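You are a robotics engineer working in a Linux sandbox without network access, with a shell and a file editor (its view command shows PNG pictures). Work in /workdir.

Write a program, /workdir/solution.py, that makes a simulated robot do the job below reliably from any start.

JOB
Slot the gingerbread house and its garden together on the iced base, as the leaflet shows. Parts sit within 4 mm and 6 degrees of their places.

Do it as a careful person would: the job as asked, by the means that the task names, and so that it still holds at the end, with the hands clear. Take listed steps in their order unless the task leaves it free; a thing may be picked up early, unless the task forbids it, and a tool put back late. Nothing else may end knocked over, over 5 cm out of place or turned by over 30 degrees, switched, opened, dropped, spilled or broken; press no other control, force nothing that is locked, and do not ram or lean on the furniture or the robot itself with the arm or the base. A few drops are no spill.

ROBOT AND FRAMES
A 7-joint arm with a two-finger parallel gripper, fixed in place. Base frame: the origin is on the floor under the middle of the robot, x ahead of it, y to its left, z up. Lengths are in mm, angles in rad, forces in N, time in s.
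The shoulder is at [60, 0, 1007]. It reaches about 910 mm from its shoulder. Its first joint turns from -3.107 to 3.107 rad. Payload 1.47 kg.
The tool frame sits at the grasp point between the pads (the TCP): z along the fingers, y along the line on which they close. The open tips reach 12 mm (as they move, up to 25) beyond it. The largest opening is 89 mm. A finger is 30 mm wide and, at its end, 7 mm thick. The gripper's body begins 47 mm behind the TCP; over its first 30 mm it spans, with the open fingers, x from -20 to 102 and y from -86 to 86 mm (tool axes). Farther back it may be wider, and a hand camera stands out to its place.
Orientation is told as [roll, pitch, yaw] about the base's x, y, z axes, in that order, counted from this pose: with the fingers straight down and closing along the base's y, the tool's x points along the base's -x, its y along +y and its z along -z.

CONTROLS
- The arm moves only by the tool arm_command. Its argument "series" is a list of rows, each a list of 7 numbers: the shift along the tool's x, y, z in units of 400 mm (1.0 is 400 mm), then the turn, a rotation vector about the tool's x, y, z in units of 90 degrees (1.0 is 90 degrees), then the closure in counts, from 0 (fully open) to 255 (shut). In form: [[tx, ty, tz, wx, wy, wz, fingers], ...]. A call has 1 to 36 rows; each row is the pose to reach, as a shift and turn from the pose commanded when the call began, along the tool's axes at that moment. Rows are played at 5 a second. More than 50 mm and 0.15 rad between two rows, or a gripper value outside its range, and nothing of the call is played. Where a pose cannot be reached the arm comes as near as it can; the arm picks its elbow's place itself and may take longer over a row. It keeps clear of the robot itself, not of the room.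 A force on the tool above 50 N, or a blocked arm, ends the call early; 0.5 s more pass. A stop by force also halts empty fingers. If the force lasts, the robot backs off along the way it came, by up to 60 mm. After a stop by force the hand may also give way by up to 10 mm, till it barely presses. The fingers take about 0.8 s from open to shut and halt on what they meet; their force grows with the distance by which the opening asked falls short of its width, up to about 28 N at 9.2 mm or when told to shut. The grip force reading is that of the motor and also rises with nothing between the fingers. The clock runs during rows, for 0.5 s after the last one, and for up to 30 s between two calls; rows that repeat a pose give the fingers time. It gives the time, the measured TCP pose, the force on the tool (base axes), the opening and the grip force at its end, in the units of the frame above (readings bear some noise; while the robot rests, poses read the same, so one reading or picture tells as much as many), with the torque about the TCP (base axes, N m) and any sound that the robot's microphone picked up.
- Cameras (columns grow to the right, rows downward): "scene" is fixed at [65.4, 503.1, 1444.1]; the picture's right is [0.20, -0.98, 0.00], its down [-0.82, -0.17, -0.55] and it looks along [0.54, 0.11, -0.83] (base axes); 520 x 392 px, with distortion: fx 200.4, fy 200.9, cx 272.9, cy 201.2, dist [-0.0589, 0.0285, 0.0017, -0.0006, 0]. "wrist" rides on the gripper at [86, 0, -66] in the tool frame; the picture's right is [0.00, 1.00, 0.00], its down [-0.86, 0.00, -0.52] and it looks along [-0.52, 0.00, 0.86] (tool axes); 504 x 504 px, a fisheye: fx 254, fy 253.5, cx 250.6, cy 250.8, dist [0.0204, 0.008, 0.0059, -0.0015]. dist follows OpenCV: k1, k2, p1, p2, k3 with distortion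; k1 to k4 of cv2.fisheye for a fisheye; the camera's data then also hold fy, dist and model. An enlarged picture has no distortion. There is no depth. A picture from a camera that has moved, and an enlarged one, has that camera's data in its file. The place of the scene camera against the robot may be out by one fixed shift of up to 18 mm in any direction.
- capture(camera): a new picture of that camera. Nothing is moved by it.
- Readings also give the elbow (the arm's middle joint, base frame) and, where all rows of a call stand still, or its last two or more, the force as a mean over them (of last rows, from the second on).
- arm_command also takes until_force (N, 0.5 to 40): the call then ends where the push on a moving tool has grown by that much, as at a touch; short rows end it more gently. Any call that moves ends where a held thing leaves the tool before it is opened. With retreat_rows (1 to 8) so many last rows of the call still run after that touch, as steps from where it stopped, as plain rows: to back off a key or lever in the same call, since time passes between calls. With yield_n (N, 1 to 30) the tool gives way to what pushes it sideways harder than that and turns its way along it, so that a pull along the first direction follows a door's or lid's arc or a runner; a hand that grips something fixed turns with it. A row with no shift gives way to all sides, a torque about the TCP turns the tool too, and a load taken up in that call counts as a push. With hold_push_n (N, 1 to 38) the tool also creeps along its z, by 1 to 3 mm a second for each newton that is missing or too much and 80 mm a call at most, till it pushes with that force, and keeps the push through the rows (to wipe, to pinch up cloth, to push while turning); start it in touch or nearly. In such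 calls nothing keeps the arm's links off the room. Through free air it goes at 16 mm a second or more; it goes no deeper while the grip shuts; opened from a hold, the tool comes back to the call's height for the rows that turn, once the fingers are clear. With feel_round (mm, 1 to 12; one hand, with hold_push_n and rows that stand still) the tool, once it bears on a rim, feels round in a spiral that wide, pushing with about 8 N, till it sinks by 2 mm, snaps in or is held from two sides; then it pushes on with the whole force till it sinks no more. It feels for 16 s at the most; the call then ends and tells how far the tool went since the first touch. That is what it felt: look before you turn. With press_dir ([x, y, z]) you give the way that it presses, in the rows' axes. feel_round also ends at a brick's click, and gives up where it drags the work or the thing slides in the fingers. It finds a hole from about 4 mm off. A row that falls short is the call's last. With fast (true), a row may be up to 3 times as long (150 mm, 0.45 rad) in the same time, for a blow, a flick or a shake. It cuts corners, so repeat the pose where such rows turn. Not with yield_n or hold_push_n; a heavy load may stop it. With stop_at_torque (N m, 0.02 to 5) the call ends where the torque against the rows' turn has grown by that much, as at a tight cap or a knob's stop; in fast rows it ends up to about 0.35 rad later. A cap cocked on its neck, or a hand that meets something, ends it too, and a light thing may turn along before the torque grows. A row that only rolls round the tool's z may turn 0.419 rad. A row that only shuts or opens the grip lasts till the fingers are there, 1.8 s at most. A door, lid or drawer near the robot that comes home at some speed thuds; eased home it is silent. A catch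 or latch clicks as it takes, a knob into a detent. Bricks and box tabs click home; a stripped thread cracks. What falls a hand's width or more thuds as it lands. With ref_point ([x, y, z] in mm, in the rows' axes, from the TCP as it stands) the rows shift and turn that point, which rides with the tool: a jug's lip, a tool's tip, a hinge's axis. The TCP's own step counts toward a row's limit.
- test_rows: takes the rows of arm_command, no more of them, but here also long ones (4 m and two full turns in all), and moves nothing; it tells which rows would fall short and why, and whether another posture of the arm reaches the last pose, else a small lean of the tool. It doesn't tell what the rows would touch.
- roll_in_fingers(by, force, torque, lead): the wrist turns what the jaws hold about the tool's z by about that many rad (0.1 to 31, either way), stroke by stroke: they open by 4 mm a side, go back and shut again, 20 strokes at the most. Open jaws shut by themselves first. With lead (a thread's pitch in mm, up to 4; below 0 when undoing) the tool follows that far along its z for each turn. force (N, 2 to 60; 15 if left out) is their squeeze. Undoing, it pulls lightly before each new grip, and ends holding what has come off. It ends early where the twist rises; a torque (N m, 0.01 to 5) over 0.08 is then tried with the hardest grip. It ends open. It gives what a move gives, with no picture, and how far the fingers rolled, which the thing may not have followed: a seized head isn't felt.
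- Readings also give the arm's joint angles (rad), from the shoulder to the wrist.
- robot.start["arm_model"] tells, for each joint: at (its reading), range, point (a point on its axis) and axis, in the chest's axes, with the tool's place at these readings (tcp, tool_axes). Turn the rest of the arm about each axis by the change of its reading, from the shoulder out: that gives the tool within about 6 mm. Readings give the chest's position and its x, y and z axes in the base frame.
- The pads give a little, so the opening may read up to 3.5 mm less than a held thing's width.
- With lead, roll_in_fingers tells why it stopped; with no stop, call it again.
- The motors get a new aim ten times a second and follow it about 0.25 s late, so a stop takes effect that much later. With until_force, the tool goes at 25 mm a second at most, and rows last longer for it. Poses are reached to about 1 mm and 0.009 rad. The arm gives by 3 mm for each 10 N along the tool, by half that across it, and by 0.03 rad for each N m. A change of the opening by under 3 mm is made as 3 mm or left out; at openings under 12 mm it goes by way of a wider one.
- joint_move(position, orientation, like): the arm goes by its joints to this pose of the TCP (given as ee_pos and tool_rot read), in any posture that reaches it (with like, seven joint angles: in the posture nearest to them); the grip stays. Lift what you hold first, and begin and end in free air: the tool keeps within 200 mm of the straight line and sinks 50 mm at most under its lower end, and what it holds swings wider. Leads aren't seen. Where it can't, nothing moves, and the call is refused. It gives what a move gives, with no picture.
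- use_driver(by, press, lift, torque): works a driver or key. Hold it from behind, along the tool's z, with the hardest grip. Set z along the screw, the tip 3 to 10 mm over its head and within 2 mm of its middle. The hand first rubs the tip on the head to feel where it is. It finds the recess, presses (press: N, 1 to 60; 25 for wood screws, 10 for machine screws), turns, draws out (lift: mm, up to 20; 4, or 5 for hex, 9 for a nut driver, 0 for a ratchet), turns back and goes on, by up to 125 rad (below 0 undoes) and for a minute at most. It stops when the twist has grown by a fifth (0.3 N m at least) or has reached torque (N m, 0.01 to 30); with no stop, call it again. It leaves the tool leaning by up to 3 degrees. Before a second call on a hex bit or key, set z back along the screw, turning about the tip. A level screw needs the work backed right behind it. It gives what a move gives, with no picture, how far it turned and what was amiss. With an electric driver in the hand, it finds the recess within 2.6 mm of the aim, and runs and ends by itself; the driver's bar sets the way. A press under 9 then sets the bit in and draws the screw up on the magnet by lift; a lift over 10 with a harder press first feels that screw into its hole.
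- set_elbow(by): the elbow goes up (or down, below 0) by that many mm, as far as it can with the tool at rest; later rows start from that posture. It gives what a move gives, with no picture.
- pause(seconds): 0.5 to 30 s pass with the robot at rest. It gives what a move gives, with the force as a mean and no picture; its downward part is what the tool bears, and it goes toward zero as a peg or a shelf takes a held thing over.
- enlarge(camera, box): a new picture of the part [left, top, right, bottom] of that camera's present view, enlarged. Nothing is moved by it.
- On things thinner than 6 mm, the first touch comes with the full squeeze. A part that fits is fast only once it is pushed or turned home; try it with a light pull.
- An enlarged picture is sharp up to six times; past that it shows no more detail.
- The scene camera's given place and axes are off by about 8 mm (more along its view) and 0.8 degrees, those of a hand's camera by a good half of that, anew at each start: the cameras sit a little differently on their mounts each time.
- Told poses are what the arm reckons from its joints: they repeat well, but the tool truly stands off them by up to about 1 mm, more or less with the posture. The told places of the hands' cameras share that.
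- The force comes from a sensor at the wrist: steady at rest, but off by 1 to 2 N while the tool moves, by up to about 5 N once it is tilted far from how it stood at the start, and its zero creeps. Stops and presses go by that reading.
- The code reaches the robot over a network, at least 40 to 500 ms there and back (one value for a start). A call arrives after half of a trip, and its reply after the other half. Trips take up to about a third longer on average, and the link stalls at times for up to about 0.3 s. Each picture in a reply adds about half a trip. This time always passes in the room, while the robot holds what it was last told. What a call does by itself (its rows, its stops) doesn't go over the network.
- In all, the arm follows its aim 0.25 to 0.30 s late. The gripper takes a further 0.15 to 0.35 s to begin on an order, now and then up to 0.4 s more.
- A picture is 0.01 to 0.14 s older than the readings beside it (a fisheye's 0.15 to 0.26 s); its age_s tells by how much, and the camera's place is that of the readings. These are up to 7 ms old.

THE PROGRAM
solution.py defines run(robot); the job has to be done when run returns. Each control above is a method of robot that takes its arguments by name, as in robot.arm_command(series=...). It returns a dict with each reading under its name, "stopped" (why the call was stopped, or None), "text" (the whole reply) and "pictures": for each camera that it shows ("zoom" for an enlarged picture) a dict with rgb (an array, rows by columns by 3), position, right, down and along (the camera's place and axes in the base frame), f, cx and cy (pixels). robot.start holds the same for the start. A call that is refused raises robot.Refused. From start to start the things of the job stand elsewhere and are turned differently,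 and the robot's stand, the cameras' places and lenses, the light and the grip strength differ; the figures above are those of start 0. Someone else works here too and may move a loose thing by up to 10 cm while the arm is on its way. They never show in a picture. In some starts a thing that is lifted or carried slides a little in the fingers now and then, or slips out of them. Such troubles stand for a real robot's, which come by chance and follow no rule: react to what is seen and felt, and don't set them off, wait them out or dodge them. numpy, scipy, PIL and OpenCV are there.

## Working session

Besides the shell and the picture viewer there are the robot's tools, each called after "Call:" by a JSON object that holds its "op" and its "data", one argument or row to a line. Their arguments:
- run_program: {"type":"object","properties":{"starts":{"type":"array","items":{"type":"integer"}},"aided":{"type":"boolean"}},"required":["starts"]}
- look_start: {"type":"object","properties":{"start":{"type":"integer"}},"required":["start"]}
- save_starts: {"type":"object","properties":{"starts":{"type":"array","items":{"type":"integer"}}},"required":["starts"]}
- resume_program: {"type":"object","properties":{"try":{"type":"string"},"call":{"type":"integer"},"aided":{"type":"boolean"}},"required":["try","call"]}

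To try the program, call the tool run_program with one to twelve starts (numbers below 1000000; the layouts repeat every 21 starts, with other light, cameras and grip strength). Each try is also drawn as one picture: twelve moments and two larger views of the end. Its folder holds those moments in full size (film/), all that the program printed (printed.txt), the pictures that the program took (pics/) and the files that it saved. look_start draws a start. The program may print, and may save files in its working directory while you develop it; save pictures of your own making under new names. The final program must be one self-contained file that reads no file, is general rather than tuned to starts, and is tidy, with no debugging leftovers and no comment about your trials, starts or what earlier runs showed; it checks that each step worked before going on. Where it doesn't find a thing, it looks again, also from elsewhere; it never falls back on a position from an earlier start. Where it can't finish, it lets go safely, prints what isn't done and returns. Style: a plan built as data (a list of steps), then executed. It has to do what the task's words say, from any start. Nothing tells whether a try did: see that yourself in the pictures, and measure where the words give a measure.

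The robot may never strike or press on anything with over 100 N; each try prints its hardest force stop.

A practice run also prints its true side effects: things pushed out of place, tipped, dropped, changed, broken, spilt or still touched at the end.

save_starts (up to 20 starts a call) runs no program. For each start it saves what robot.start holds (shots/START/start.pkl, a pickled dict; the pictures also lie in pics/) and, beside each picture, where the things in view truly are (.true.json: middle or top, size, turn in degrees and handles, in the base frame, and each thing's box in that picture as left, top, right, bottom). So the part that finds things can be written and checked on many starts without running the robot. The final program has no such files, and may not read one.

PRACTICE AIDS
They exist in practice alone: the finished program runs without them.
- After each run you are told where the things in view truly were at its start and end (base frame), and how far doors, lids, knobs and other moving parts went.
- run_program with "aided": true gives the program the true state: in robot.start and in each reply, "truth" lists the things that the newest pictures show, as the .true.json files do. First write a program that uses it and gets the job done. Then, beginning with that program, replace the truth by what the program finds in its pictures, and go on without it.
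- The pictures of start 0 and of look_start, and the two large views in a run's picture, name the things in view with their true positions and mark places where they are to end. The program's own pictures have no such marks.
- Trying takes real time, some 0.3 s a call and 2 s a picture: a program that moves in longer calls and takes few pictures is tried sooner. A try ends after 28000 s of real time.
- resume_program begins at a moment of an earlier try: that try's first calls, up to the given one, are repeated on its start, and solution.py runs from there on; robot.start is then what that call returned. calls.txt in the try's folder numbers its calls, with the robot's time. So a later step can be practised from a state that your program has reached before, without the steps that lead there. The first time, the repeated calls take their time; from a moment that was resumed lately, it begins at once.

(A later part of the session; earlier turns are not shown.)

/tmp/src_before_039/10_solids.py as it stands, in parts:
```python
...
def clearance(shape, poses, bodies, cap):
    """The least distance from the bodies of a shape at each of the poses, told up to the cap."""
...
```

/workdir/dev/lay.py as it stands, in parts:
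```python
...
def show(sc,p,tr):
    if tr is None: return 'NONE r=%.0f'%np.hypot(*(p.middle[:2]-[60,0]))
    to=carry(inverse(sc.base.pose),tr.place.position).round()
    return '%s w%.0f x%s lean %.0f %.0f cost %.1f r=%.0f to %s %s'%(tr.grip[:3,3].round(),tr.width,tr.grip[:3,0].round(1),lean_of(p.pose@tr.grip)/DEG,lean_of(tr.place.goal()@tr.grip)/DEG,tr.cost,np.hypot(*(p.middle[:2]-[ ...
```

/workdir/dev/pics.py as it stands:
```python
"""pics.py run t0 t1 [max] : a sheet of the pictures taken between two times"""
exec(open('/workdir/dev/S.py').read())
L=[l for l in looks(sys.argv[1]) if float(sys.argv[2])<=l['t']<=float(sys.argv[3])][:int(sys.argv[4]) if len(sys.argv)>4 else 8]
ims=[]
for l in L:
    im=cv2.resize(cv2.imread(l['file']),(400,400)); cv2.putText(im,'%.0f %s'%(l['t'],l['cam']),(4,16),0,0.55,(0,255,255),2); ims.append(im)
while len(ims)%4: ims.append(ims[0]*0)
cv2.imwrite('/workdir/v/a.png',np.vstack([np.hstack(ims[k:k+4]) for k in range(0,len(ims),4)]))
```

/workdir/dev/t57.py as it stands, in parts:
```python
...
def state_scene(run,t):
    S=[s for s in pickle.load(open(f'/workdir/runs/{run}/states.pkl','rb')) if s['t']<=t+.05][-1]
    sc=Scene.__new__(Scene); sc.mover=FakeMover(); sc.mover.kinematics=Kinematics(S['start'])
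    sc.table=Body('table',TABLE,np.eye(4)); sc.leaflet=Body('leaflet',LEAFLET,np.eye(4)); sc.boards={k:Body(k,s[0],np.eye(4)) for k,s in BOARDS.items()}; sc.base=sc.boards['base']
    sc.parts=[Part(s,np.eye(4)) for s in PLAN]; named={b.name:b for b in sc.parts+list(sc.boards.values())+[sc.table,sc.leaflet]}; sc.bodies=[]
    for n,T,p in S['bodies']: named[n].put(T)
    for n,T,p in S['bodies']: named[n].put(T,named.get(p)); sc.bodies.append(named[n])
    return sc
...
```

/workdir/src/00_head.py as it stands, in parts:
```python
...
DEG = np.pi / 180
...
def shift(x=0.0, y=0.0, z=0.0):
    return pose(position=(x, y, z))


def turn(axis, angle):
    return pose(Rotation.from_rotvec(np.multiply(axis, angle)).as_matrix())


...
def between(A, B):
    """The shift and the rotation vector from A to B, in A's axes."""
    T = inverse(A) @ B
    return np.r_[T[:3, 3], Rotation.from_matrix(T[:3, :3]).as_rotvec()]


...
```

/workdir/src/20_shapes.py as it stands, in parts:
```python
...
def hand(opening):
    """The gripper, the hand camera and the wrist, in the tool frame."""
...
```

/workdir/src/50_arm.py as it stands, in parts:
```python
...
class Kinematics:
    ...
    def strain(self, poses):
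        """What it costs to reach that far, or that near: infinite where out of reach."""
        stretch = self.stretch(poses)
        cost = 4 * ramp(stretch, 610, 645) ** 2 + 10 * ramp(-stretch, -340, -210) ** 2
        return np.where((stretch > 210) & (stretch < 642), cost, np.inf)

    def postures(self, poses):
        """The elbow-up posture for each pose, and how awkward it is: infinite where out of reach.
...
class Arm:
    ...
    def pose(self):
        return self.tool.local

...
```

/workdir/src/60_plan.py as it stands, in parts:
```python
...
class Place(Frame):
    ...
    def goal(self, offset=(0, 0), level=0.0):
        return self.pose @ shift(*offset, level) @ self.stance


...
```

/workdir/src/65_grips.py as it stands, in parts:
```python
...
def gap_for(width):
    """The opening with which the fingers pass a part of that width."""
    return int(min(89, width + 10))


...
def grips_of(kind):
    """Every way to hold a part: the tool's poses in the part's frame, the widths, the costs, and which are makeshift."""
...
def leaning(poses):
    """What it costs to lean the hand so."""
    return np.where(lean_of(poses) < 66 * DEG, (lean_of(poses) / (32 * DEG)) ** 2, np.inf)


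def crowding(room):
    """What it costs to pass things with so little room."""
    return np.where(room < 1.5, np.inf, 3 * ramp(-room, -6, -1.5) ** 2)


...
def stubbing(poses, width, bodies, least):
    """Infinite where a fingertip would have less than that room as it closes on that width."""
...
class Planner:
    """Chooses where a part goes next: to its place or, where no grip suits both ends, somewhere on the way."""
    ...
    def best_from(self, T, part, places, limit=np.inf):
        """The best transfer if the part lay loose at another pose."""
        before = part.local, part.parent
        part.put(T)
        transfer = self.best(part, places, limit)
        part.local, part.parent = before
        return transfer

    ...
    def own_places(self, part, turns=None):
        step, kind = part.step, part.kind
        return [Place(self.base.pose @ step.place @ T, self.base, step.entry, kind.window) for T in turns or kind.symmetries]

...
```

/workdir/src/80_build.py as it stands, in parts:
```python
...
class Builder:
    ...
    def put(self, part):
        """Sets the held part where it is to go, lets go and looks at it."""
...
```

Call:
{"op": "run_program", "data": {
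  "starts": [101,102,103,104,111,114]
}}

```text
start 101: the program ran to its end; ended at 2688 s after 1038 calls; force stops 0; side effects: none; picture: runs/045_start101/film.png
truly, at the start (base frame, mm): iced house base middle [495.0, 311.0, 750.0], turned -47.0 degrees; gingerbread side wall middle [234.0, 647.0, 780.0], turned -35.0 degrees; gingerbread gable middle [268.0, 697.0, 803.0], turned -35.0 degrees; dark tree half middle [172.0, 618.0, 782.0], turned -35.0 degrees; light tree half middle [282.0, 541.0, 787.0], turned -35.0 degrees; gingerbread fence middle [166.0, 549.0, 767.0], turned -35.0 degrees; gingerbread roof panel middle [713.0, 118.0, 772.0], turned -48.0 degrees; candy cane middle [615.0, 58.0, 782.0], turned -48.0 degrees; gingerbread side wall middle [342.0, 572.0, 780.0], turned -35.0 degrees; gingerbread gable middle [377.0, 621.0, 803.0], turned -35.0 degrees; dark tree half middle [226.0, 580.0, 782.0], turned -35.0 degrees; light tree half middle [336.0, 503.0, 787.0], turned -35.0 degrees; gingerbread fence middle [274.0, 474.0, 767.0], turned -35.0 degrees; gingerbread roof panel middle [800.0, 23.0, 772.0], turned -48.0 degrees; candy cane middle [656.0, 14.0, 782.0], turned -48.0 degrees; chocolate door middle [188.0, 466.0, 773.0], turned -35.0 degrees
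truly, at the end (base frame, mm): iced house base middle [495.0, 311.0, 750.0], turned -47.0 degrees; gingerbread side wall middle [555.0, 306.0, 783.0], turned -137.0 degrees; gingerbread gable middle [495.0, 311.0, 806.0], turned 132.0 degrees; dark tree half middle [539.0, 212.0, 785.0], turned 130.0 degrees; light tree half middle [400.0, 362.0, 790.0], turned 43.0 degrees; gingerbread fence middle [479.0, 190.0, 770.0], turned -47.0 degrees; gingerbread roof panel middle [495.0, 371.0, 840.0], turned -47.0 degrees; candy cane middle [422.0, 306.0, 784.0], turned 132.0 degrees; gingerbread side wall middle [494.0, 372.0, 783.0], turned 43.0 degrees; gingerbread gable middle [553.0, 365.0, 806.0], turned 133.0 degrees; dark tree half middle [399.0, 363.0, 785.0], turned -47.0 degrees; light tree half middle [539.0, 213.0, 790.0], turned 43.0 degrees; gingerbread fence middle [373.0, 305.0, 770.0], turned 133.0 degrees; gingerbread roof panel middle [553.0, 305.0, 840.0], turned -47.0 degrees; candy cane middle [608.0, -30.0, 764.0], turned -3.0 degrees; chocolate door middle [486.0, 304.0, 776.0], turned -47.0 degrees
FAILED right candy cane
Not in place: right candy cane.

start 102: the program ran to its end; ended at 3300 s after 1606 calls; force stops 0; side effects: none; picture: runs/045_start102/film.png
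truly, at the start (base frame, mm): iced house base middle [537.0, 75.0, 750.0], turned -95.0 degrees; gingerbread side wall middle [647.0, 480.0, 780.0], turned -90.0 degrees; gingerbread gable middle [707.0, 480.0, 803.0], turned -90.0 degrees; dark tree half middle [587.0, 514.0, 782.0], turned -90.0 degrees; light tree half middle [587.0, 380.0, 787.0], turned -90.0 degrees; gingerbread fence middle [527.0, 479.0, 767.0], turned -90.0 degrees; gingerbread roof panel middle [577.0, -162.0, 772.0], turned -89.0 degrees; candy cane middle [464.0, -142.0, 782.0], turned -89.0 degrees; gingerbread side wall middle [648.0, 348.0, 780.0], turned -90.0 degrees; gingerbread gable middle [708.0, 348.0, 803.0], turned -90.0 degrees; dark tree half middle [587.0, 448.0, 782.0], turned -90.0 degrees; light tree half middle [588.0, 314.0, 787.0], turned -90.0 degrees; gingerbread fence middle [528.0, 347.0, 767.0], turned -90.0 degrees; gingerbread roof panel middle [579.0, -290.0, 772.0], turned -89.0 degrees; candy cane middle [465.0, -202.0, 782.0], turned -89.0 degrees; chocolate door middle [472.0, 413.0, 773.0], turned -90.0 degrees
truly, at the end (base frame, mm): iced house base middle [532.0, 78.0, 750.0], turned -93.0 degrees; gingerbread gable middle [533.0, 78.0, 806.0], turned 87.0 degrees; light tree half middle [502.0, 182.0, 790.0], turned -5.0 degrees; gingerbread roof panel middle [574.0, 119.0, 840.0], turned -93.0 degrees; candy cane middle [477.0, 126.0, 784.0], turned 87.0 degrees; gingerbread side wall middle [575.0, 120.0, 783.0], turned -3.0 degrees; gingerbread gable middle [612.0, 73.0, 806.0], turned 87.0 degrees; dark tree half middle [503.0, 181.0, 785.0], turned -93.0 degrees; gingerbread fence middle [443.0, 161.0, 770.0], turned -93.0 degrees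; sugar snowman middle [609.0, 186.0, 781.0], turned -89.0 degrees; gingerbread chimney middle [593.0, 76.0, 877.0], turned -99.0 degrees; biscuit rack board middle [554.0, 406.0, 750.0], turned -102.0 degrees
TIME UP

start 103: the program ran to its end; ended at 3302 s after 1493 calls; force stops 0; side effects: none; picture: runs/045_start103/film.png
truly, at the start (base frame, mm): iced house base middle [390.0, 406.0, 750.0], turned -48.0 degrees; gingerbread side wall middle [128.0, 699.0, 780.0], turned -36.0 degrees; gingerbread gable middle [164.0, 747.0, 803.0], turned -36.0 degrees; dark tree half middle [65.0, 671.0, 782.0], turned -36.0 degrees; light tree half middle [173.0, 591.0, 787.0], turned -36.0 degrees; gingerbread fence middle [57.0, 602.0, 767.0], turned -36.0 degrees; gingerbread roof panel middle [584.0, 252.0, 772.0], turned -42.0 degrees; candy cane middle [492.0, 183.0, 782.0], turned -42.0 degrees; gingerbread side wall middle [235.0, 621.0, 780.0], turned -36.0 degrees; gingerbread gable middle [270.0, 669.0, 803.0], turned -36.0 degrees; dark tree half middle [119.0, 632.0, 782.0], turned -36.0 degrees; light tree half middle [226.0, 552.0, 787.0], turned -36.0 degrees; gingerbread fence middle [163.0, 524.0, 767.0], turned -36.0 degrees; gingerbread roof panel middle [679.0, 166.0, 772.0], turned -42.0 degrees; candy cane middle [537.0, 143.0, 782.0], turned -42.0 degrees; chocolate door middle [78.0, 519.0, 773.0], turned -36.0 degrees
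truly, at the end (base frame, mm): iced house base middle [391.0, 405.0, 750.0], turned -48.0 degrees; gingerbread gable middle [391.0, 405.0, 806.0], turned -48.0 degrees; dark tree half middle [262.0, 508.0, 748.0], turned 131.0 degrees; light tree half middle [172.0, 593.0, 787.0], turned -36.0 degrees; gingerbread fence middle [56.0, 603.0, 767.0], turned -36.0 degrees; gingerbread roof panel middle [391.0, 464.0, 840.0], turned 132.0 degrees; candy cane middle [492.0, 183.0, 782.0], turned -42.0 degrees; gingerbread side wall middle [390.0, 465.0, 783.0], turned 42.0 degrees; gingerbread gable middle [450.0, 458.0, 806.0], turned -48.0 degrees; dark tree half middle [297.0, 456.0, 785.0], turned 132.0 degrees; light tree half middle [226.0, 553.0, 787.0], turned -36.0 degrees; gingerbread fence middle [163.0, 525.0, 767.0], turned -36.0 degrees; gingerbread roof panel middle [450.0, 400.0, 840.0], turned -48.0 degrees; candy cane middle [537.0, 143.0, 782.0], turned -42.0 degrees; sugar snowman middle [376.0, 542.0, 778.0], turned -56.0 degrees; gingerbread chimney middle [420.0, 432.0, 877.0], turned -48.0 degrees
FAILED snowman
TIME UP

start 104: the program ran to its end; ended at 3321 s after 1665 calls; force stops 0; side effects: none; picture: runs/045_start104/film.png
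truly, at the start (base frame, mm): iced house base middle [434.0, 448.0, 750.0], turned -44.0 degrees; gingerbread side wall middle [149.0, 753.0, 780.0], turned -31.0 degrees; gingerbread gable middle [179.0, 804.0, 803.0], turned -31.0 degrees; dark tree half middle [89.0, 718.0, 782.0], turned -31.0 degrees; light tree half middle [204.0, 650.0, 787.0], turned -31.0 degrees; gingerbread fence middle [87.0, 649.0, 767.0], turned -31.0 degrees; gingerbread roof panel middle [603.0, 282.0, 772.0], turned -40.0 degrees; candy cane middle [513.0, 209.0, 782.0], turned -40.0 degrees; gingerbread side wall middle [262.0, 685.0, 780.0], turned -31.0 degrees; gingerbread gable middle [293.0, 737.0, 803.0], turned -31.0 degrees; dark tree half middle [146.0, 685.0, 782.0], turned -31.0 degrees; light tree half middle [261.0, 616.0, 787.0], turned -31.0 degrees; gingerbread fence middle [201.0, 582.0, 767.0], turned -31.0 degrees; gingerbread roof panel middle [701.0, 199.0, 772.0], turned -40.0 degrees; candy cane middle [559.0, 171.0, 782.0], turned -40.0 degrees; chocolate door middle [116.0, 568.0, 773.0], turned -31.0 degrees
truly, at the end (base frame, mm): iced house base middle [434.0, 448.0, 750.0], turned -44.0 degrees; gingerbread side wall middle [313.0, 435.0, 807.0], turned -133.0 degrees; gingerbread gable middle [180.0, 769.0, 803.0], turned -44.0 degrees; dark tree half middle [483.0, 353.0, 785.0], turned -44.0 degrees; light tree half middle [336.0, 494.0, 790.0], turned 46.0 degrees; gingerbread fence middle [56.0, 638.0, 767.0], turned -44.0 degrees; gingerbread roof panel middle [603.0, 282.0, 772.0], turned -40.0 degrees; candy cane middle [361.0, 437.0, 784.0], turned 137.0 degrees; gingerbread side wall middle [429.0, 508.0, 783.0], turned -134.0 degrees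; gingerbread gable middle [275.0, 678.0, 803.0], turned -44.0 degrees; dark tree half middle [336.0, 494.0, 785.0], turned 136.0 degrees; light tree half middle [483.0, 353.0, 790.0], turned 46.0 degrees; gingerbread fence middle [139.0, 496.0, 763.0], turned -9.0 degrees; gingerbread roof panel middle [701.0, 199.0, 772.0], turned -40.0 degrees; candy cane middle [425.0, 372.0, 784.0], turned -59.0 degrees; chocolate door middle [426.0, 439.0, 776.0], turned 136.0 degrees
FAILED right side wall
TIME UP

start 111: the program ran to its end; ended at 1666 s after 862 calls; force stops 0; side effects: none; picture: runs/045_start111/film.png
truly, at the start (base frame, mm): iced house base middle [473.0, 120.0, 750.0], turned 180.0 degrees; gingerbread side wall middle [635.0, 463.0, 780.0], turned -93.0 degrees; gingerbread gable middle [695.0, 460.0, 803.0], turned -93.0 degrees; dark tree half middle [577.0, 500.0, 782.0], turned -93.0 degrees; light tree half middle [570.0, 366.0, 787.0], turned -93.0 degrees; gingerbread fence middle [515.0, 470.0, 767.0], turned -93.0 degrees; gingerbread roof panel middle [519.0, -117.0, 772.0], turned -94.0 degrees; candy cane middle [408.0, -87.0, 782.0], turned -94.0 degrees; gingerbread side wall middle [628.0, 331.0, 780.0], turned -93.0 degrees; gingerbread gable middle [688.0, 328.0, 803.0], turned -93.0 degrees; dark tree half middle [573.0, 434.0, 782.0], turned -93.0 degrees; light tree half middle [566.0, 301.0, 787.0], turned -93.0 degrees; gingerbread fence middle [508.0, 338.0, 767.0], turned -93.0 degrees; gingerbread roof panel middle [510.0, -245.0, 772.0], turned -94.0 degrees; candy cane middle [404.0, -147.0, 782.0], turned -94.0 degrees; chocolate door middle [457.0, 407.0, 773.0], turned -93.0 degrees
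truly, at the end (base frame, mm): iced house base middle [473.0, 120.0, 750.0], turned 180.0 degrees; gingerbread side wall middle [428.0, 81.0, 783.0], turned 90.0 degrees; gingerbread gable middle [473.0, 120.0, 806.0], turned 0.0 degrees; dark tree half middle [371.0, 156.0, 785.0], turned 0.0 degrees; light tree half middle [575.0, 155.0, 790.0], turned -90.0 degrees; gingerbread fence middle [395.0, 214.0, 770.0], turned 180.0 degrees; gingerbread roof panel middle [516.0, 81.0, 840.0], turned -1.0 degrees; candy cane middle [518.0, 178.0, 784.0], turned 2.0 degrees; gingerbread side wall middle [518.0, 80.0, 783.0], turned 90.0 degrees; gingerbread gable middle [472.0, 40.0, 806.0], turned 0.0 degrees; dark tree half middle [576.0, 155.0, 785.0], turned -180.0 degrees; light tree half middle [371.0, 156.0, 790.0], turned -90.0 degrees; gingerbread fence middle [551.0, 214.0, 770.0], turned -180.0 degrees; gingerbread roof panel middle [429.0, 81.0, 840.0], turned -1.0 degrees; candy cane middle [428.0, 178.0, 784.0], turned -180.0 degrees; chocolate door middle [472.0, 132.0, 776.0], turned -180.0 degrees
The house and its garden are built.

start 114: the program ran to its end; ended at 3301 s after 2103 calls; force stops 0; side effects: gh fir1 is still touched; picture: runs/045_start114/film.png
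truly, at the start (base frame, mm): iced house base middle [378.0, 401.0, 750.0], turned -145.0 degrees; gingerbread side wall middle [191.0, 764.0, 780.0], turned -65.0 degrees; gingerbread gable middle [246.0, 789.0, 803.0], turned -65.0 degrees; dark tree half middle [122.0, 770.0, 782.0], turned -65.0 degrees; light tree half middle [178.0, 648.0, 787.0], turned -65.0 degrees; gingerbread fence middle [82.0, 714.0, 767.0], turned -65.0 degrees; gingerbread roof panel middle [606.0, 294.0, 772.0], turned -45.0 degrees; candy cane middle [510.0, 230.0, 782.0], turned -45.0 degrees; gingerbread side wall middle [246.0, 644.0, 780.0], turned -65.0 degrees; gingerbread gable middle [301.0, 669.0, 803.0], turned -65.0 degrees; dark tree half middle [150.0, 710.0, 782.0], turned -65.0 degrees; light tree half middle [206.0, 588.0, 787.0], turned -65.0 degrees; gingerbread fence middle [137.0, 594.0, 767.0], turned -65.0 degrees; gingerbread roof panel middle [696.0, 203.0, 772.0], turned -45.0 degrees; candy cane middle [553.0, 187.0, 782.0], turned -45.0 degrees; chocolate door middle [60.0, 631.0, 773.0], turned -65.0 degrees
truly, at the end (base frame, mm): iced house base middle [378.0, 401.0, 750.0], turned -144.0 degrees; gingerbread side wall middle [308.0, 371.0, 764.0], turned 137.0 degrees; gingerbread gable middle [374.0, 399.0, 821.0], turned 36.0 degrees; dark tree half middle [123.0, 770.0, 782.0], turned -65.0 degrees; light tree half middle [178.0, 648.0, 787.0], turned -65.0 degrees; gingerbread fence middle [82.0, 714.0, 767.0], turned -65.0 degrees; gingerbread roof panel middle [606.0, 294.0, 772.0], turned -45.0 degrees; candy cane middle [510.0, 230.0, 782.0], turned -45.0 degrees; gingerbread side wall middle [443.0, 447.0, 764.0], turned -40.0 degrees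; gingerbread gable middle [301.0, 667.0, 809.0], turned -65.0 degrees; dark tree half middle [445.0, 490.0, 803.0], turned 36.0 degrees; light tree half middle [206.0, 588.0, 787.0], turned -65.0 degrees; gingerbread fence middle [137.0, 594.0, 767.0], turned -65.0 degrees; gingerbread roof panel middle [696.0, 203.0, 772.0], turned -45.0 degrees; candy cane middle [553.0, 187.0, 782.0], turned -45.0 degrees; chocolate door middle [371.0, 410.0, 776.0], turned -144.0 degrees
FAILED back gable
FAILED front gable
TIME UP
```

```bash
cd /workdir; cat > dev/story.sh <<'E'
#!/bin/bash
# story.sh RUN t0 t1 [width] [max]
awk -v a=$2 -v b=$3 '$1>=a && $1<=b' /workdir/runs/$1/dev.log | grep -E "${6:-MOVE|DROPS|TROUBLE|RECOG|left the|DONE|FAILED|SLID|examined|closed|misfits|inspected|way_up|Error|SOUND }" | sed -E 's/np.float64//; s/np\.//g; s/array//g; s/ +/ /g; s/stopped in row//; s/the force on the tool changed by as much as was ask/force/; s/the held thing left the tool; the commanded pose is/LEFT/' | cut -c1-${4:-130} | head -${5:-70}
E
chmod +x dev/story.sh; for s in 101 102 103 104 111 114; do echo == $s; dev/story.sh 045_start$s 0 9999 90 60 "DROPS|left the|FAILED|DONE.*rounds ([2-9]|1.)|TIME" | sed -E 's/\[.*\]( r| w)/\1/' | tr '\n' '|'; echo; done
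```

```text
== 101
 0.0 DROPS [0, 2, 12, 14]| 163.6 STOP INJECTED drop, left the tool  w 5.5| 221.7 DONE left side wall  rounds 2| 300.6 STOP INJECTED drop, left the tool  w 0.0| 456.7 DONE door  rounds 3|1023.4 STOP INJECTED drop, left the tool  w 1.9|1195.0 DONE right dark tree half  rounds 2|1381.3 DONE right light tree half  rounds 6|1475.9 STOP INJECTED drop, left the tool  w 0.0|2377.1 FAILED right candy cane|2683.2 DONE left candy cane  rounds 2|
== 102
 0.0 DROPS [4, 5, 9, 10]| 650.8 STOP INJECTED drop, left the tool  w 2.0| 739.0 DONE front gable  rounds 2| 768.2 STOP INJECTED drop, left the tool  w 14.0| 906.1 DONE snowman  rounds 3|1212.0 DONE left roof panel  rounds 3|1346.4 STOP INJECTED drop, left the tool  w 4.8|1398.6 STOP INJECTED drop, left the tool  w 2.0|2196.7 DONE right dark tree half  rounds 11|2740.2 DONE left light tree half  rounds 7|3300.4 TIME UP|
== 103
 0.0 DROPS [1, 5, 9, 10]| 172.9 STOP INJECTED drop, left the tool  w 0.0| 507.7 DONE right side wall  rounds 6| 862.3 DONE back gable  rounds 4| 953.1 STOP INJECTED drop, left the tool  w 14.4|1354.2 DONE snowman  rounds 6|1528.5 STOP INJECTED drop, left the tool  w 2.0|1786.8 DONE left dark tree half  rounds 4|1813.5 STOP INJECTED drop, left the tool  w 0.0|1942.6 DONE left dark tree half  rounds 5|2533.7 DONE snowman  rounds 9|2937.2 DONE snowman  rounds 11|3123.8 FAILED snowman|3301.7 TIME UP|
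== 104
 0.0 DROPS [1, 10, 13, 14]| 213.5 STOP INJECTED drop, left the tool  w 2.0| 479.7 STOP  10: LEFT  w 53.2|1212.3 FAILED right side wall|1465.1 STOP INJECTED drop, left the tool  w 2.0|1555.3 DONE right dark tree half  rounds 3|1702.6 STOP INJECTED drop, left the tool  w 0.0|2011.5 DONE left candy cane  rounds 5|2033.0 STOP INJECTED drop, left the tool  w 0.0|2356.5 DONE right candy cane  rounds 5|2387.6 STOP  11: LEFT  w 5.6|2916.5 DONE left candy cane  rounds 7|3321.3 TIME UP|
== 111
 0.0 DROPS [2, 3, 5, 12]| 223.7 STOP INJECTED drop, left the tool  w 0.0| 359.0 DONE door  rounds 3| 386.1 STOP INJECTED drop, left the tool  w 1.9| 491.1 STOP  5: LEFT  w 14.1| 661.1 DONE snowman  rounds 3| 977.3 STOP INJECTED drop, left the tool  w 1.9|1279.3 DONE right light tree half  rounds 6|
== 114
 0.0 DROPS [1, 2, 3, 7]| 176.3 STOP INJECTED drop, left the tool  w 2.0| 431.4 DONE right side wall  rounds 6| 456.7 STOP INJECTED drop, left the tool  w 6.0| 500.4 STOP INJECTED drop, left the tool  w 5.2|1407.8 FAILED back gable|2697.4 FAILED front gable|3300.8 TIME UP|
```

```bash
cd /workdir; dev/story.sh 045_start101 1470 2380 150 60; python3 dev/pics.py 045_start101 1490 1700 8
```

```text
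1475.9 STOP INJECTED drop, left the tool [-0.3, 0.0, -0.2] w 0.0
1475.9 TROUBLE the arm didn't get through
1493.0 examined False [ 0. 0. 0. -0. 0. 0.] 
1520.3 RECOGNISE (True_, True_) [525. 185. 766.] [499.3 226.9 763.3] [-0. -1. -0.] 
1553.0 examined True [ -2.6 2.3 13.2 -77. 55.3 -55.6] 
1556.3 misfits base ['left side wall', 'right side wall', 'door', 'back gable', 'front gable', 'left dark tree half', 'right dark tree half', 'left li
1556.3 inspected left side wall True
1568.0 examined True [-0.1 -0.4 -0.2 -0.4 -0.1 0.4] 
1568.0 inspected right side wall True
1582.0 examined True [-0.5 0.3 0.7 0.3 0.3 -1.2] 
1582.0 inspected door True
1582.0 inspected back gable True
1582.0 inspected front gable True
1582.0 inspected left dark tree half True
1593.2 examined True [ 0.8 0.4 -0.8 2.5 -1.3 -1.6] 
1593.2 inspected right dark tree half True
1616.5 examined True [ 0.7 0. -0.1 1. 0. 0.6] 
1616.5 inspected left light tree half True
1627.8 examined True [ 0.1 0.5 0.5 -0.5 5.1 -1.4] 
1627.8 inspected left candy cane True
1627.8 SLIDE plan (([ 8., -0., -9.]), 'presses', 'lean 40')
1702.1 RECOGNISE (True_, True_) [490. 226. 766.] [487.6 212.8 763.2] [ 0.01 -1. -0. ] 
1726.3 examined True [ -0.2 -16.9 13. -77.8 53.9 -53.9] 
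1729.9 misfits base ['left side wall', 'right side wall', 'door', 'back gable', 'front gable', 'right roof panel', 'left dark tree half', 'right dark 
1729.9 inspected left side wall True
1743.2 examined True [-0.4 -1.8 0.7 0.2 -0. -0.4] 
1743.2 inspected right side wall True
1758.9 examined True [-0.6 0. 0.3 -0.4 0.1 -0.2] 
1758.9 inspected door True
1758.9 inspected back gable True
1758.9 inspected front gable True
1758.9 inspected right roof panel True
1758.9 inspected left dark tree half True
1771.1 examined True [ 0.3 -0.2 -0.3 0. -1. -1.1] 
1771.1 inspected right dark tree half True
1785.3 examined True [ 0.2 0.3 0.6 -1.7 5. -0.4] 
1785.3 inspected left candy cane True
1785.3 SLID [488. 213. 763.] vain 0
1830.9 closed 7.9 F 27.9 joints [-0.18 0.52 0.96 2.33 -1.63 1.09 -0.7 ]
1830.9 way_up [-16.56 16.56 18.74]
1860.2 examined True [ 315.2 -122.8 12. -85. -34.8 34.8] 
1881.7 closed 7.9 F 28.0 joints [ 0.41 0.87 -0.09 1.58 -0.94 1.43 2.48]
1881.7 way_up [ 0. 0. 30.]
1917.0 examined True [ 0.2 -0.4 0.3 -4.6 6.8 33.2] 
1964.6 closed 7.9 F 28.3 joints [ 0.05 0.27 0.25 2.38 1.37 0.62 -2.15]
1964.6 way_up [ 0. 0. 30.]
1985.5 examined True [ 312.1 -117.7 11.9 -84.9 -35.2 35.1] 
2010.5 closed 7.9 F 27.6 joints [ 0.69 0.93 -0.45 1.6 -0.7 1.28 2.36]
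2010.5 way_up [ 0. 0. 30.]
2047.6 examined True [ 0.2 -0.4 0.3 -4.5 6.8 33.1] 
2095.1 closed 7.9 F 28.2 joints [ 0.24 0.26 0.06 2.38 1.41 0.66 -2.17]
2095.1 way_up [-3.49 -3.49 29.59]
2115.7 examined True [ 312.7 -116.2 11.8 -84.8 -35.5 35.4] 
2141.2 closed 7.9 F 28.1 joints [ 0.6 0.91 -0.34 1.58 -0.77 1.33 2.4 ]
2141.2 way_up [ 0. 0. 30.]
2180.4 examined True [-0.3 -0.2 -0.1 -4.7 6.7 33.7] 
2227.9 closed 7.9 F 28.0 joints [ 0.28 0.26 0. 2.38 1.4 0.68 -2.16]
2227.9 way_up [-3.49 -3.49 29.59]
2248.3 examined True [ 311.6 -118.1 11.7 -84.8 -35.7 35.6] 
2273.4 closed 7.9 F 27.5 joints [ 0.58 0.9 -0.31 1.59 -0.8 1.34 2.42]
```

View /workdir/v/a.png

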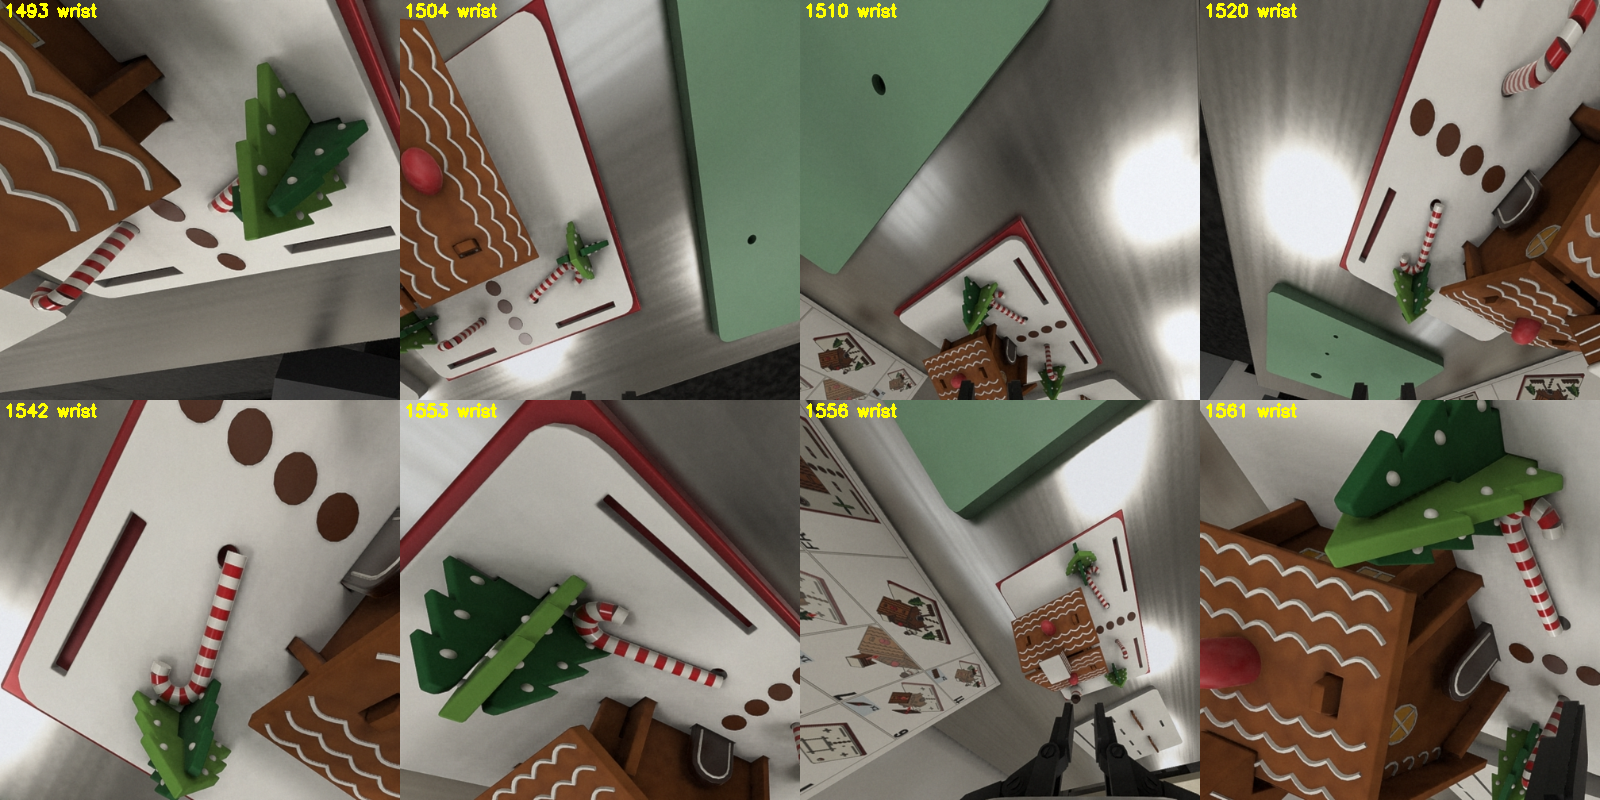

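```bash
cd /workdir; cat > dev/T.py <<'E'
exec(open('/workdir/dev/t57.py').read().split("if __name__")[0])
def why(sc,p,place,top=8):
    """which checks rule the grips out"""
    K=sc.mover.kinematics; grips,widths,own,poor=grips_of(p.kind); others=[b for b in sc.bodies if b is not p]
    for w in np.unique(widths):
        g=grips[widths==w]; c=own[widths==w]; H=hand(gap_for(w))[1]; ends=(p.pose,place.goal()); loose=(p.parent is None,place.parent is None); n=[len(g)]
        checks=[('lean',lambda g:sum(leaning(T@g) for T in ends)),('strain',lambda g:sum(K.strain(np.array([T@g,shift(z=25)@T@g,T@g@shift(z=-45)])).max(0) for T in ends))]
        for nm,T,l in zip('AB',ends,loose):
            checks+=[('stub'+nm,lambda g,T=T,l=l:stubbing(T@g,w,others,0 if l else 1.5))]
        for nm,T,l in zip('AB',ends,loose):
            checks+=[('room'+nm,lambda g,T=T,l=l:crowding(clearance(H,shift(z=3*l)@T@g,others,6))),('post'+nm,lambda g,T=T:K.postures(T@g)[1]),('post2'+nm,lambda g,T=T:0*K.postures(T@g@shift(z=-45))[1].clip(0,1)+np.where(K.postures(T@g@shift(z=-45))[1]<np.inf,0,np.inf)),('back'+nm,lambda g,T=T:crowding(2*np.minimum(clearance(H,T@g@shift(z=-22),others,3),clearance(H,T@g@shift(z=-45),others,3))))]
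        out=['w%.0f %d'%(w,len(g))]
        for nm,f in checks:
            if not len(g): break
            if nm.startswith('room') and len(g)>1200: k=np.argsort(c)[:1200]; g,c=g[k],c[k]
            c=c+f(g); g,c=g[c<np.inf],c[c<np.inf]; out.append('%s %d'%(nm,len(g)))
        print('  ',', '.join(out), 'best %.1f'%c.min() if len(c) else '')
E
cat > dev/t65.py <<'E'
exec(open('/workdir/dev/T.py').read())
sc=state_scene('045_start101',1917.1); pl=Planner(sc); p=sc.parts[14]
print(p.parent, between(sc.base.pose@p.step.place,p.pose).round(2), [b.name for b in sc.bodies])
why(sc,p,pl.own_places(p)[0])
p.put(p.pose,sc.base); why(sc,p,pl.own_places(p)[0])
for a in (0,30,60,90,-30,-60,-90):
    T=sc.base.pose@p.step.place@turn(Z,a*DEG)@p.kind.settles; print(a,show(sc,p,pl.best_from(T,p,pl.own_places(p))))
E
python3 dev/t65.py; awk '$1>1880 && $1<1918' runs/045_start101/dev.log | grep "grip (" | tail -5;  awk '$1>1860 && $1<1861' runs/045_start101/dev.log | grep "grip " | cut -c1-170 | head -40
```

```text
None [ 0.19 -0.42  0.34 -0.08  0.12  0.58] ['table', 'base', 'rack', 'right side wall', 'back gable', 'front gable', 'left dark tree half', 'right dark tree half', 'left light tree half', 'left fence', 'right fence', 'tray', 'left roof panel', 'right roof panel', 'chimney', 'left candy cane', 'leaflet', 'snowman', 'left side wall', 'door', 'right light tree half', 'right candy cane']
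   w8 11960, lean 4136, strain 3596, stubA 2358, stubB 2300, roomA 0 
   w8 11960, lean 4136, strain 3596, stubA 2200, stubB 2178, roomA 0 
0 [12.  0. 72.] w8 x[-1.   0.   0.2] lean 18 10 cost 4.3 r=493 to [ 34. -58.  -9.] 
30 [ 7.  0. 78.] w8 x[ 1.   0.  -0.2] lean 18 10 cost 6.4 r=493 to [ 34. -58.  -9.] 
60 NONE r=493
90 [ 5.  0. 81.] w8 x[-1.  0.  0.] lean 8 0 cost 11.7 r=493 to [ 34. -58.  -9.] 
-30 [12.  0. 72.] w8 x[-1.   0.   0.2] lean 18 10 cost 4.3 r=493 to [ 34. -58.  -9.] 
-60 [12.  0. 72.] w8 x[-1.   0.   0.2] lean 18 10 cost 5.1 r=493 to [ 34. -58.  -9.] 
-90 [15.  0. 75.] w8 x[-1.  0.  0.] lean 8 0 cost 5.2 r=493 to [ 34. -58.  -9.] 
1917.0   grip (array([  0., -25.,  45.]), array([0. , 0.7, 0.7]), 'lean 43 45 cost 21.8', 'w', np.float64(8.0), 'to', array([ 402., -148.,   -1.])) 0.3s
1917.0   grip (array([  0., -24.,  46.]), array([0. , 0.8, 0.6]), 'lean 38 50 cost 17.5', 'w', np.float64(8.0), 'to', array([ 402., -148.,   -1.])) 0.3s
1917.0   grip (array([  0., -25.,  45.]), array([0. , 0.7, 0.7]), 'lean 43 45 cost 17.7', 'w', np.float64(8.0), 'to', array([ 402., -148.,   -1.])) 0.3s
1917.0   grip (array([  0., -24.,  46.]), array([0. , 0.8, 0.6]), 'lean 38 50 cost 16.6', 'w', np.float64(8.0), 'to', array([ 402., -148.,   -1.])) 0.3s
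1917.0   grip (array([  0., -25.,  45.]), array([0. , 0.7, 0.7]), 'lean 43 45 cost 17.0', 'w', np.float64(8.0), 'to', array([ 402., -148.,   -1.])) 0.3s
1860.2   grip None 0.2s
1860.2   grip None 0.2s
1860.2   grip (array([  0., -21.,  44.]), array([ 0. , -0.9, -0.4]), 'lean 65 25 cost 19.8', 'w', np.float64(8.0), 'to', array([ 34., -58.,  -9.])) 0.3s
1860.2   grip (array([ 7.,  0., 78.]), array([ 1. ,  0. , -0.2]), 'lean 16 10 cost 6.4', 'w', np.float64(8.0), 'to', array([ 34., -58.,  -9.])) 1.1s
1860.2   grip (array([  0., -24.,  47.]), array([ 0. , -0.8, -0.6]), 'lean 50 40 cost 21.3', 'w', np.float64(8.0), 'to', array([ 34., -58.,  -9.])) 0.2s
1860.2   grip None 1.0s
1860.2   grip None 0.2s
1860.2   grip None 0.2s
1860.2   grip (array([  0., -22.,  48.]), array([ 0. , -0.9, -0.5]), 'lean 60 30 cost 21.8', 'w', np.float64(8.0), 'to', array([ 34., -58.,  -9.])) 0.2s
1860.2   grip None 0.4s
1860.2   grip None 0.1s
1860.2   grip None 0.1s
1860.2   grip None 0.1s
1860.2   grip None 0.1s
1860.2   grip None 0.1s
```

```bash
cd /workdir; dev/story.sh 045_start102 1330 2750 130 90 "MOVE|DROPS|TROUBLE|RECOG|left the|DONE|FAILED|SLID|closed|misfits|way_up|Error|SOUND |examined [A-Za-z]* . *[-0-9]* *[1-9][0-9]"; python3 dev/pics.py 045_start102 1400 2200 8
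```

```text
1336.6 closed 4.8 F 26.5 joints [ 0.47 0.9 0.39 1.27 -0.37 1.03 -0.45]
1346.4 STOP INJECTED drop, left the tool [0.8, 0.5, -0.7] w 4.8
1346.4 TROUBLE the arm didn't get through
1364.8 DONE left dark tree half [ 0. -0. 0. -0. -0. -0.] rounds 1
1364.8 MOVE right dark tree half
1387.3 closed 5.2 F 26.9 joints [0.69 0.96 0.1 1.14 0.01 0.9 2.51]
1398.6 STOP INJECTED drop, left the tool [1.0, 0.2, -0.6] w 2.0
1398.6 TROUBLE the arm didn't get through
1413.5 RECOGNISE (True_, False_) [533. 88. 768.] [602.1 223.9 767.2] [-0.07 -0.48 0.87] 
1432.4 RECOGNISE (True_, False_) [602. 224. 767.] [614. 237.6 768. ] [0.09 0.58 0.81] 
1453.7 RECOGNISE (True_, False_) [614. 238. 768.] [612.1 234.3 752.3] [ 0.42 -0.89 -0.17] 
1492.8 RECOGNISE (True_, False_) [538. 76. 768.] [494. -27.5 789.1] [-0.17 -0.06 0.98] 
1511.8 RECOGNISE (True_, False_) [494. -28. 789.] [354.3 -63.4 757.8] [-0.42 0.88 0.2 ] 
1539.0 RECOGNISE (False_, False_) [354. -63. 758.] [354.3 -63.4 757.8] [-0.42 0.88 0.2 ] 
1571.4 RECOGNISE (True_, False_) [590. 240. 768.] [612.8 235.8 749.2] [ 0.35 -0.9 -0.25] 
1589.6 RECOGNISE (True_, True_) [613. 236. 749.] [611.9 235.4 752.4] [ 0.4 -0.9 -0.19] 
1612.5 examined True [ 278.4 -126.3 6.4 -94. -40.3 -4.5] 
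1617.5 misfits base ['left side wall', 'right side wall', 'door', 'back gable', 'front gable', 'snowman']
1646.2 misfits rack []
1646.2 SLIDE plan (([-31., -2., -57.]), 'presses', 'lean 0')
1690.9 RECOGNISE (True_, True_) [674. 221. 768.] [663.9 220.2 751. ] [-0.29 -0.95 0.1 ] 
1707.5 examined True [ 264.6 -180.5 -3.5 -84.8 2.8 28. ] 
1710.9 misfits base ['left side wall', 'right side wall', 'door', 'back gable', 'front gable', 'left dark tree half']
1742.5 misfits rack []
1742.5 SLID [664. 220. 752.] vain 0
1742.5 SLIDE plan (([-35., 6., -54.]), 'presses', 'lean 0')
1787.4 RECOGNISE (True_, True_) [722. 196. 768.] [673.7 219.5 750.8] [-0.19 -0.96 0.21] 
1805.4 examined True [ 264.5 -189.7 -6.7 -75.9 -2.5 21.1] 
1809.3 misfits base ['left side wall', 'right side wall', 'door', 'back gable', 'front gable', 'left dark tree half']
1838.1 misfits rack []
1838.1 SLID [675. 219. 753.] vain 0
1876.5 TROUBLE the fingers missed the right dark tree half
1893.1 RECOGNISE (True_, True_) [678. 221. 768.] [674.4 216.7 750.4] [0.15 0.96 0.22] 
1911.3 examined True [-258.5 191.5 -5.6 78.2 0.4 13.9] 
1915.4 misfits base ['left side wall', 'right side wall', 'door', 'back gable', 'front gable']
1927.0 misfits rack []
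1964.6 closed 51.2 F 13.6 joints [ 0.04 0.8 0.39 1.62 -0.98 0.57 -2.21]
1964.6 way_up [ 0. 0. 30.]
1984.9 examined True [-326.1 -26.4 11. 80.7 47.4 47.4] 
2008.5 TROUBLE the fingers missed the right dark tree half
2021.3 RECOGNISE (True_, True_) [ 512. -321. 768.] [ 507. -325.2 762.5] [0.02 1. 0.01] 
2035.8 examined True [-329.4 -20.1 11. 81.4 45.6 45.5] 
2038.6 misfits tray ['left candy cane', 'right candy cane']
2048.0 examined True [-249.9 -1.8 -2.6 1.7 -0.7 -175.3] 
2059.9 examined True [240.9 7.5 -2.6 -0.3 0.7 5.4] 
2075.2 closed 34.0 F 12.4 joints [-0.15 0.94 -0.08 1.46 -0.92 1.5 2.45]
2075.2 way_up [ 0. 0. 30.]
2107.6 examined True [-179.5 -54. 0.9 2.5 0.2 0.2] 
2123.8 closed 5.2 F 26.8 joints [-0.45 0.21 0.82 2.44 -0.3 0.55 -0.96]
2123.8 way_up [ 0. 0. 30.]
2196.7 DONE right dark tree half [ 0. -0. 0. 0. 0. 0.] rounds 11
2196.7 MOVE left light tree half
2217.5 closed 5.2 F 27.1 joints [ 0.82 0.73 -0.18 1.49 0.14 0.94 2.39]
2297.4 TROUBLE the left light tree half won't go in
2374.7 TROUBLE the left light tree half won't go in
2452.6 TROUBLE the left light tree half won't go in
2530.8 TROUBLE the left light tree half won't go in
2609.7 TROUBLE the left light tree half won't go in
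2686.3 TROUBLE the left light tree half won't go in
2740.2 DONE left light tree half [ 0. -0. 0. -0. 0. -0.] rounds 7
2740.2 MOVE right light tree half
```

View /workdir/v/a.png

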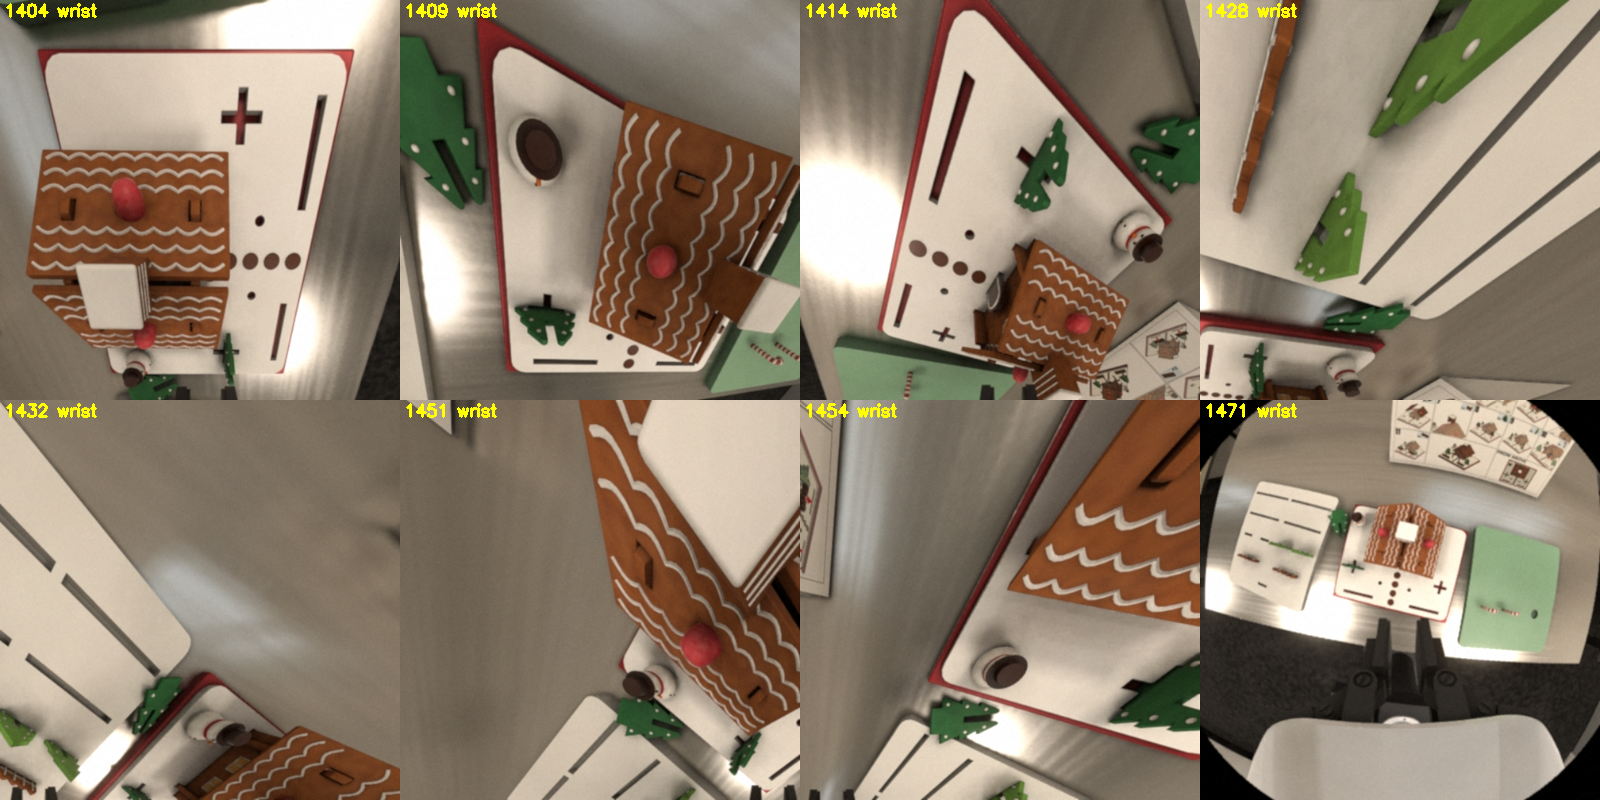

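```bash
cd /workdir; awk '$1>2196 && $1<2310' runs/045_start102/dev.log | grep -E "PROBE|held|grip \(|guarded|TROUBLE" | sed -E 's/ +/ /g' | cut -c1-170 | head -40; python3 dev/pics.py 045_start102 2225 2297 8
```

```text
2196.7 grip (array([-25., 0., 54.]), array([1., 0., 0.]), 'lean 0 0 cost 4.8', 'w', np.float64(6.0), 'to', array([-102., -35., -9.])) 2.4s
2216.2 guarded True None [-0.2, 0.4, 0.5]
2224.6 held [-3.04 0.65 83.51 0.22 0.41 -0.33] IH [-0. 0.6 0.3 0.1 0.1 -0. ] w 5.2 
2236.8 guarded False [ 0.39 -0.26 36. -0.13 -0.28 -0.33] [-0.7, 0.5, 0.9]
2236.8 PROBE [0. 0.] at [ 0.39 -0.26 36. -0.13 -0.28 -0.33] F [-0.11 0.2 0.6 ] end -0.7
2238.2 held [ 0.66 -0.05 40.58 -0. -0.45 -0.25] IH [ 0. 0.5 0.3 0.1 0.2 -0. ] w 5.2 
2240.7 guarded False [-1.28 0.13 36.03 0.23 0.12 0.26] [-0.2, 0.4, 0.7]
2240.7 PROBE [-1.6 0. ] at [-1.28 0.13 36.03 0.23 0.12 0.26] F [-0.11 0.2 0.8 ] end -0.1
2242.1 held [-1.37 0.07 40.16 0.21 0.17 0.19] IH [-0. 0.5 0.3 0.1 0.2 0. ] w 5.2 
2245.8 guarded False [ 2.72 0.25 35.96 0.1 0.17 0.19] [-0.6, 0.6, 1.4]
2245.8 PROBE [2.7 0. ] at [ 2.72 0.25 35.96 0.1 0.17 0.19] F [0.08 0.4 1.3 ] end -1.9
2247.2 held [ 2.14 0.21 40.42 0.28 0.16 0.2 ] IH [-0. 0.5 0.3 0. 0.3 0. ] w 5.2 
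2249.5 guarded False [ 0.19 2.01 35.99 -0.23 -0.02 -0.31] [-0.8, 0.5, 0.4]
2249.5 PROBE [0.2 2.2] at [ 0.19 2.01 35.99 -0.23 -0.02 -0.31] F [-0.21 0.19 0.3 ] end -0.3
2251.0 held [-0.05 1.91 40.25 -0.16 0.02 -0.35] IH [-0. 0.4 0.3 0. 0.2 -0. ] w 5.2 
2254.5 guarded False [ 0.44 -2.25 37.15 -0.16 0.02 0.17] [-0.4, 0.5, 0.2]
2254.5 PROBE [ 0.1 -2.2] at [ 0.44 -2.25 37.15 -0.16 0.02 0.17] F [ 0.3 -0.09 -0.1 ] end -2.3
2256.0 held [-0.17 -2.4 41.29 -0.26 0.04 0.25] IH [-0. 0.5 0.3 0. 0.2 0. ] w 5.2 
2258.6 guarded False [ 3.62 -1.17 35.67 0.14 0.33 -0.27] [-0.5, 0.7, 1.1]
2258.6 PROBE [ 3.2 -1.7] at [ 3.62 -1.17 35.67 0.14 0.33 -0.27] F [-0.12 0.4 1.1 ] end -0.1
2260.0 held [ 2.51 -1.43 39.96 0.2 0.19 -0.22] IH [-0. 0.5 0.3 0. 0.2 0. ] w 5.2 
2263.6 guarded False [ 3. 1.41 36.2 -0.2 -0.39 0.3 ] [-0.4, 0.3, 0.9]
2263.6 PROBE [2.9 2.2] at [ 3. 1.41 36.2 -0.2 -0.39 0.3 ] F [-0.08 -0.4 0.5 ] end -1.2
2265.1 held [ 2.97 1.88 41.04 0.01 -0.36 0.19] IH [ 0. 0.4 0.3 0.1 0.1 -0. ] w 5.2 
2267.8 guarded False [-2.29 2.11 36.04 0.18 0.33 -0.32] [-0.9, 0.5, 0.7]
2267.8 PROBE [-2.5 2.3] at [-2.29 2.11 36.04 0.18 0.33 -0.32] F [-0.7 -0.03 0.7 ] end 1.3
2269.3 held [-2.94 2.89 40.59 0.29 0.23 -0.35] IH [ 0. 0.4 0.3 0. 0.2 -0. ] w 5.2 
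2273.0 guarded False [-2.46 -2.14 37.26 0. 0.06 0.16] [-0.5, 0.9, 0.4]
2273.0 PROBE [-2.2 -2. ] at [-2.46 -2.14 37.26 0. 0.06 0.16] F [-0.33 0.59 0.3 ] end 0.4
2274.5 held [-2.53 -2.1 41.26 -0.27 0.03 0.22] IH [0. 0.5 0.3 0. 0.2 0. ] w 5.2 
2277.0 guarded False [ 0.78 -0.51 35.93 -0.1 -0.37 0.22] [-0.2, 0.8, 0.4]
2277.0 PROBE [ 0.5 -0.2] at [ 0.78 -0.51 35.93 -0.1 -0.37 0.22] F [0.3 0.11 0.5 ] end -2.5
2278.5 held [ 0.87 0.04 40.7 -0. -0.4 0.19] IH [ 0. 0.5 0.3 0. 0.2 -0. ] w 5.2 
2282.2 guarded False [ 3.3 -2.51 35.98 -0.18 0.12 -0.33] [-0.7, 1.0, 1.3]
2282.2 PROBE [ 3.1 -3.1] at [ 3.3 -2.51 35.98 -0.18 0.12 -0.33] F [-0.51 0.28 1.4 ] end 1.4
2283.7 held [ 3.61 -3.41 40.54 -0.24 0.08 -0.21] IH [0. 0.5 0.3 0. 0.2 0. ] w 5.2 
2286.6 guarded False [-0.59 4.19 37.07 0.16 0.25 -0.21] [-0.3, 0.5, 0.2]
2286.6 PROBE [-0.4 4.2] at [-0.59 4.19 37.07 0.16 0.25 -0.21] F [ 0.1 -0.1 0. ] end -1.5
2288.0 held [-0.68 4.11 41.85 0.25 0.37 -0.31] IH [ 0. 0.4 0.3 0. 0.1 -0. ] w 5.2 
2291.5 guarded False [ 2.61 3.36 36.62 -0.15 -0.03 0.38] [-0.5, 0.0, 0.7]
```

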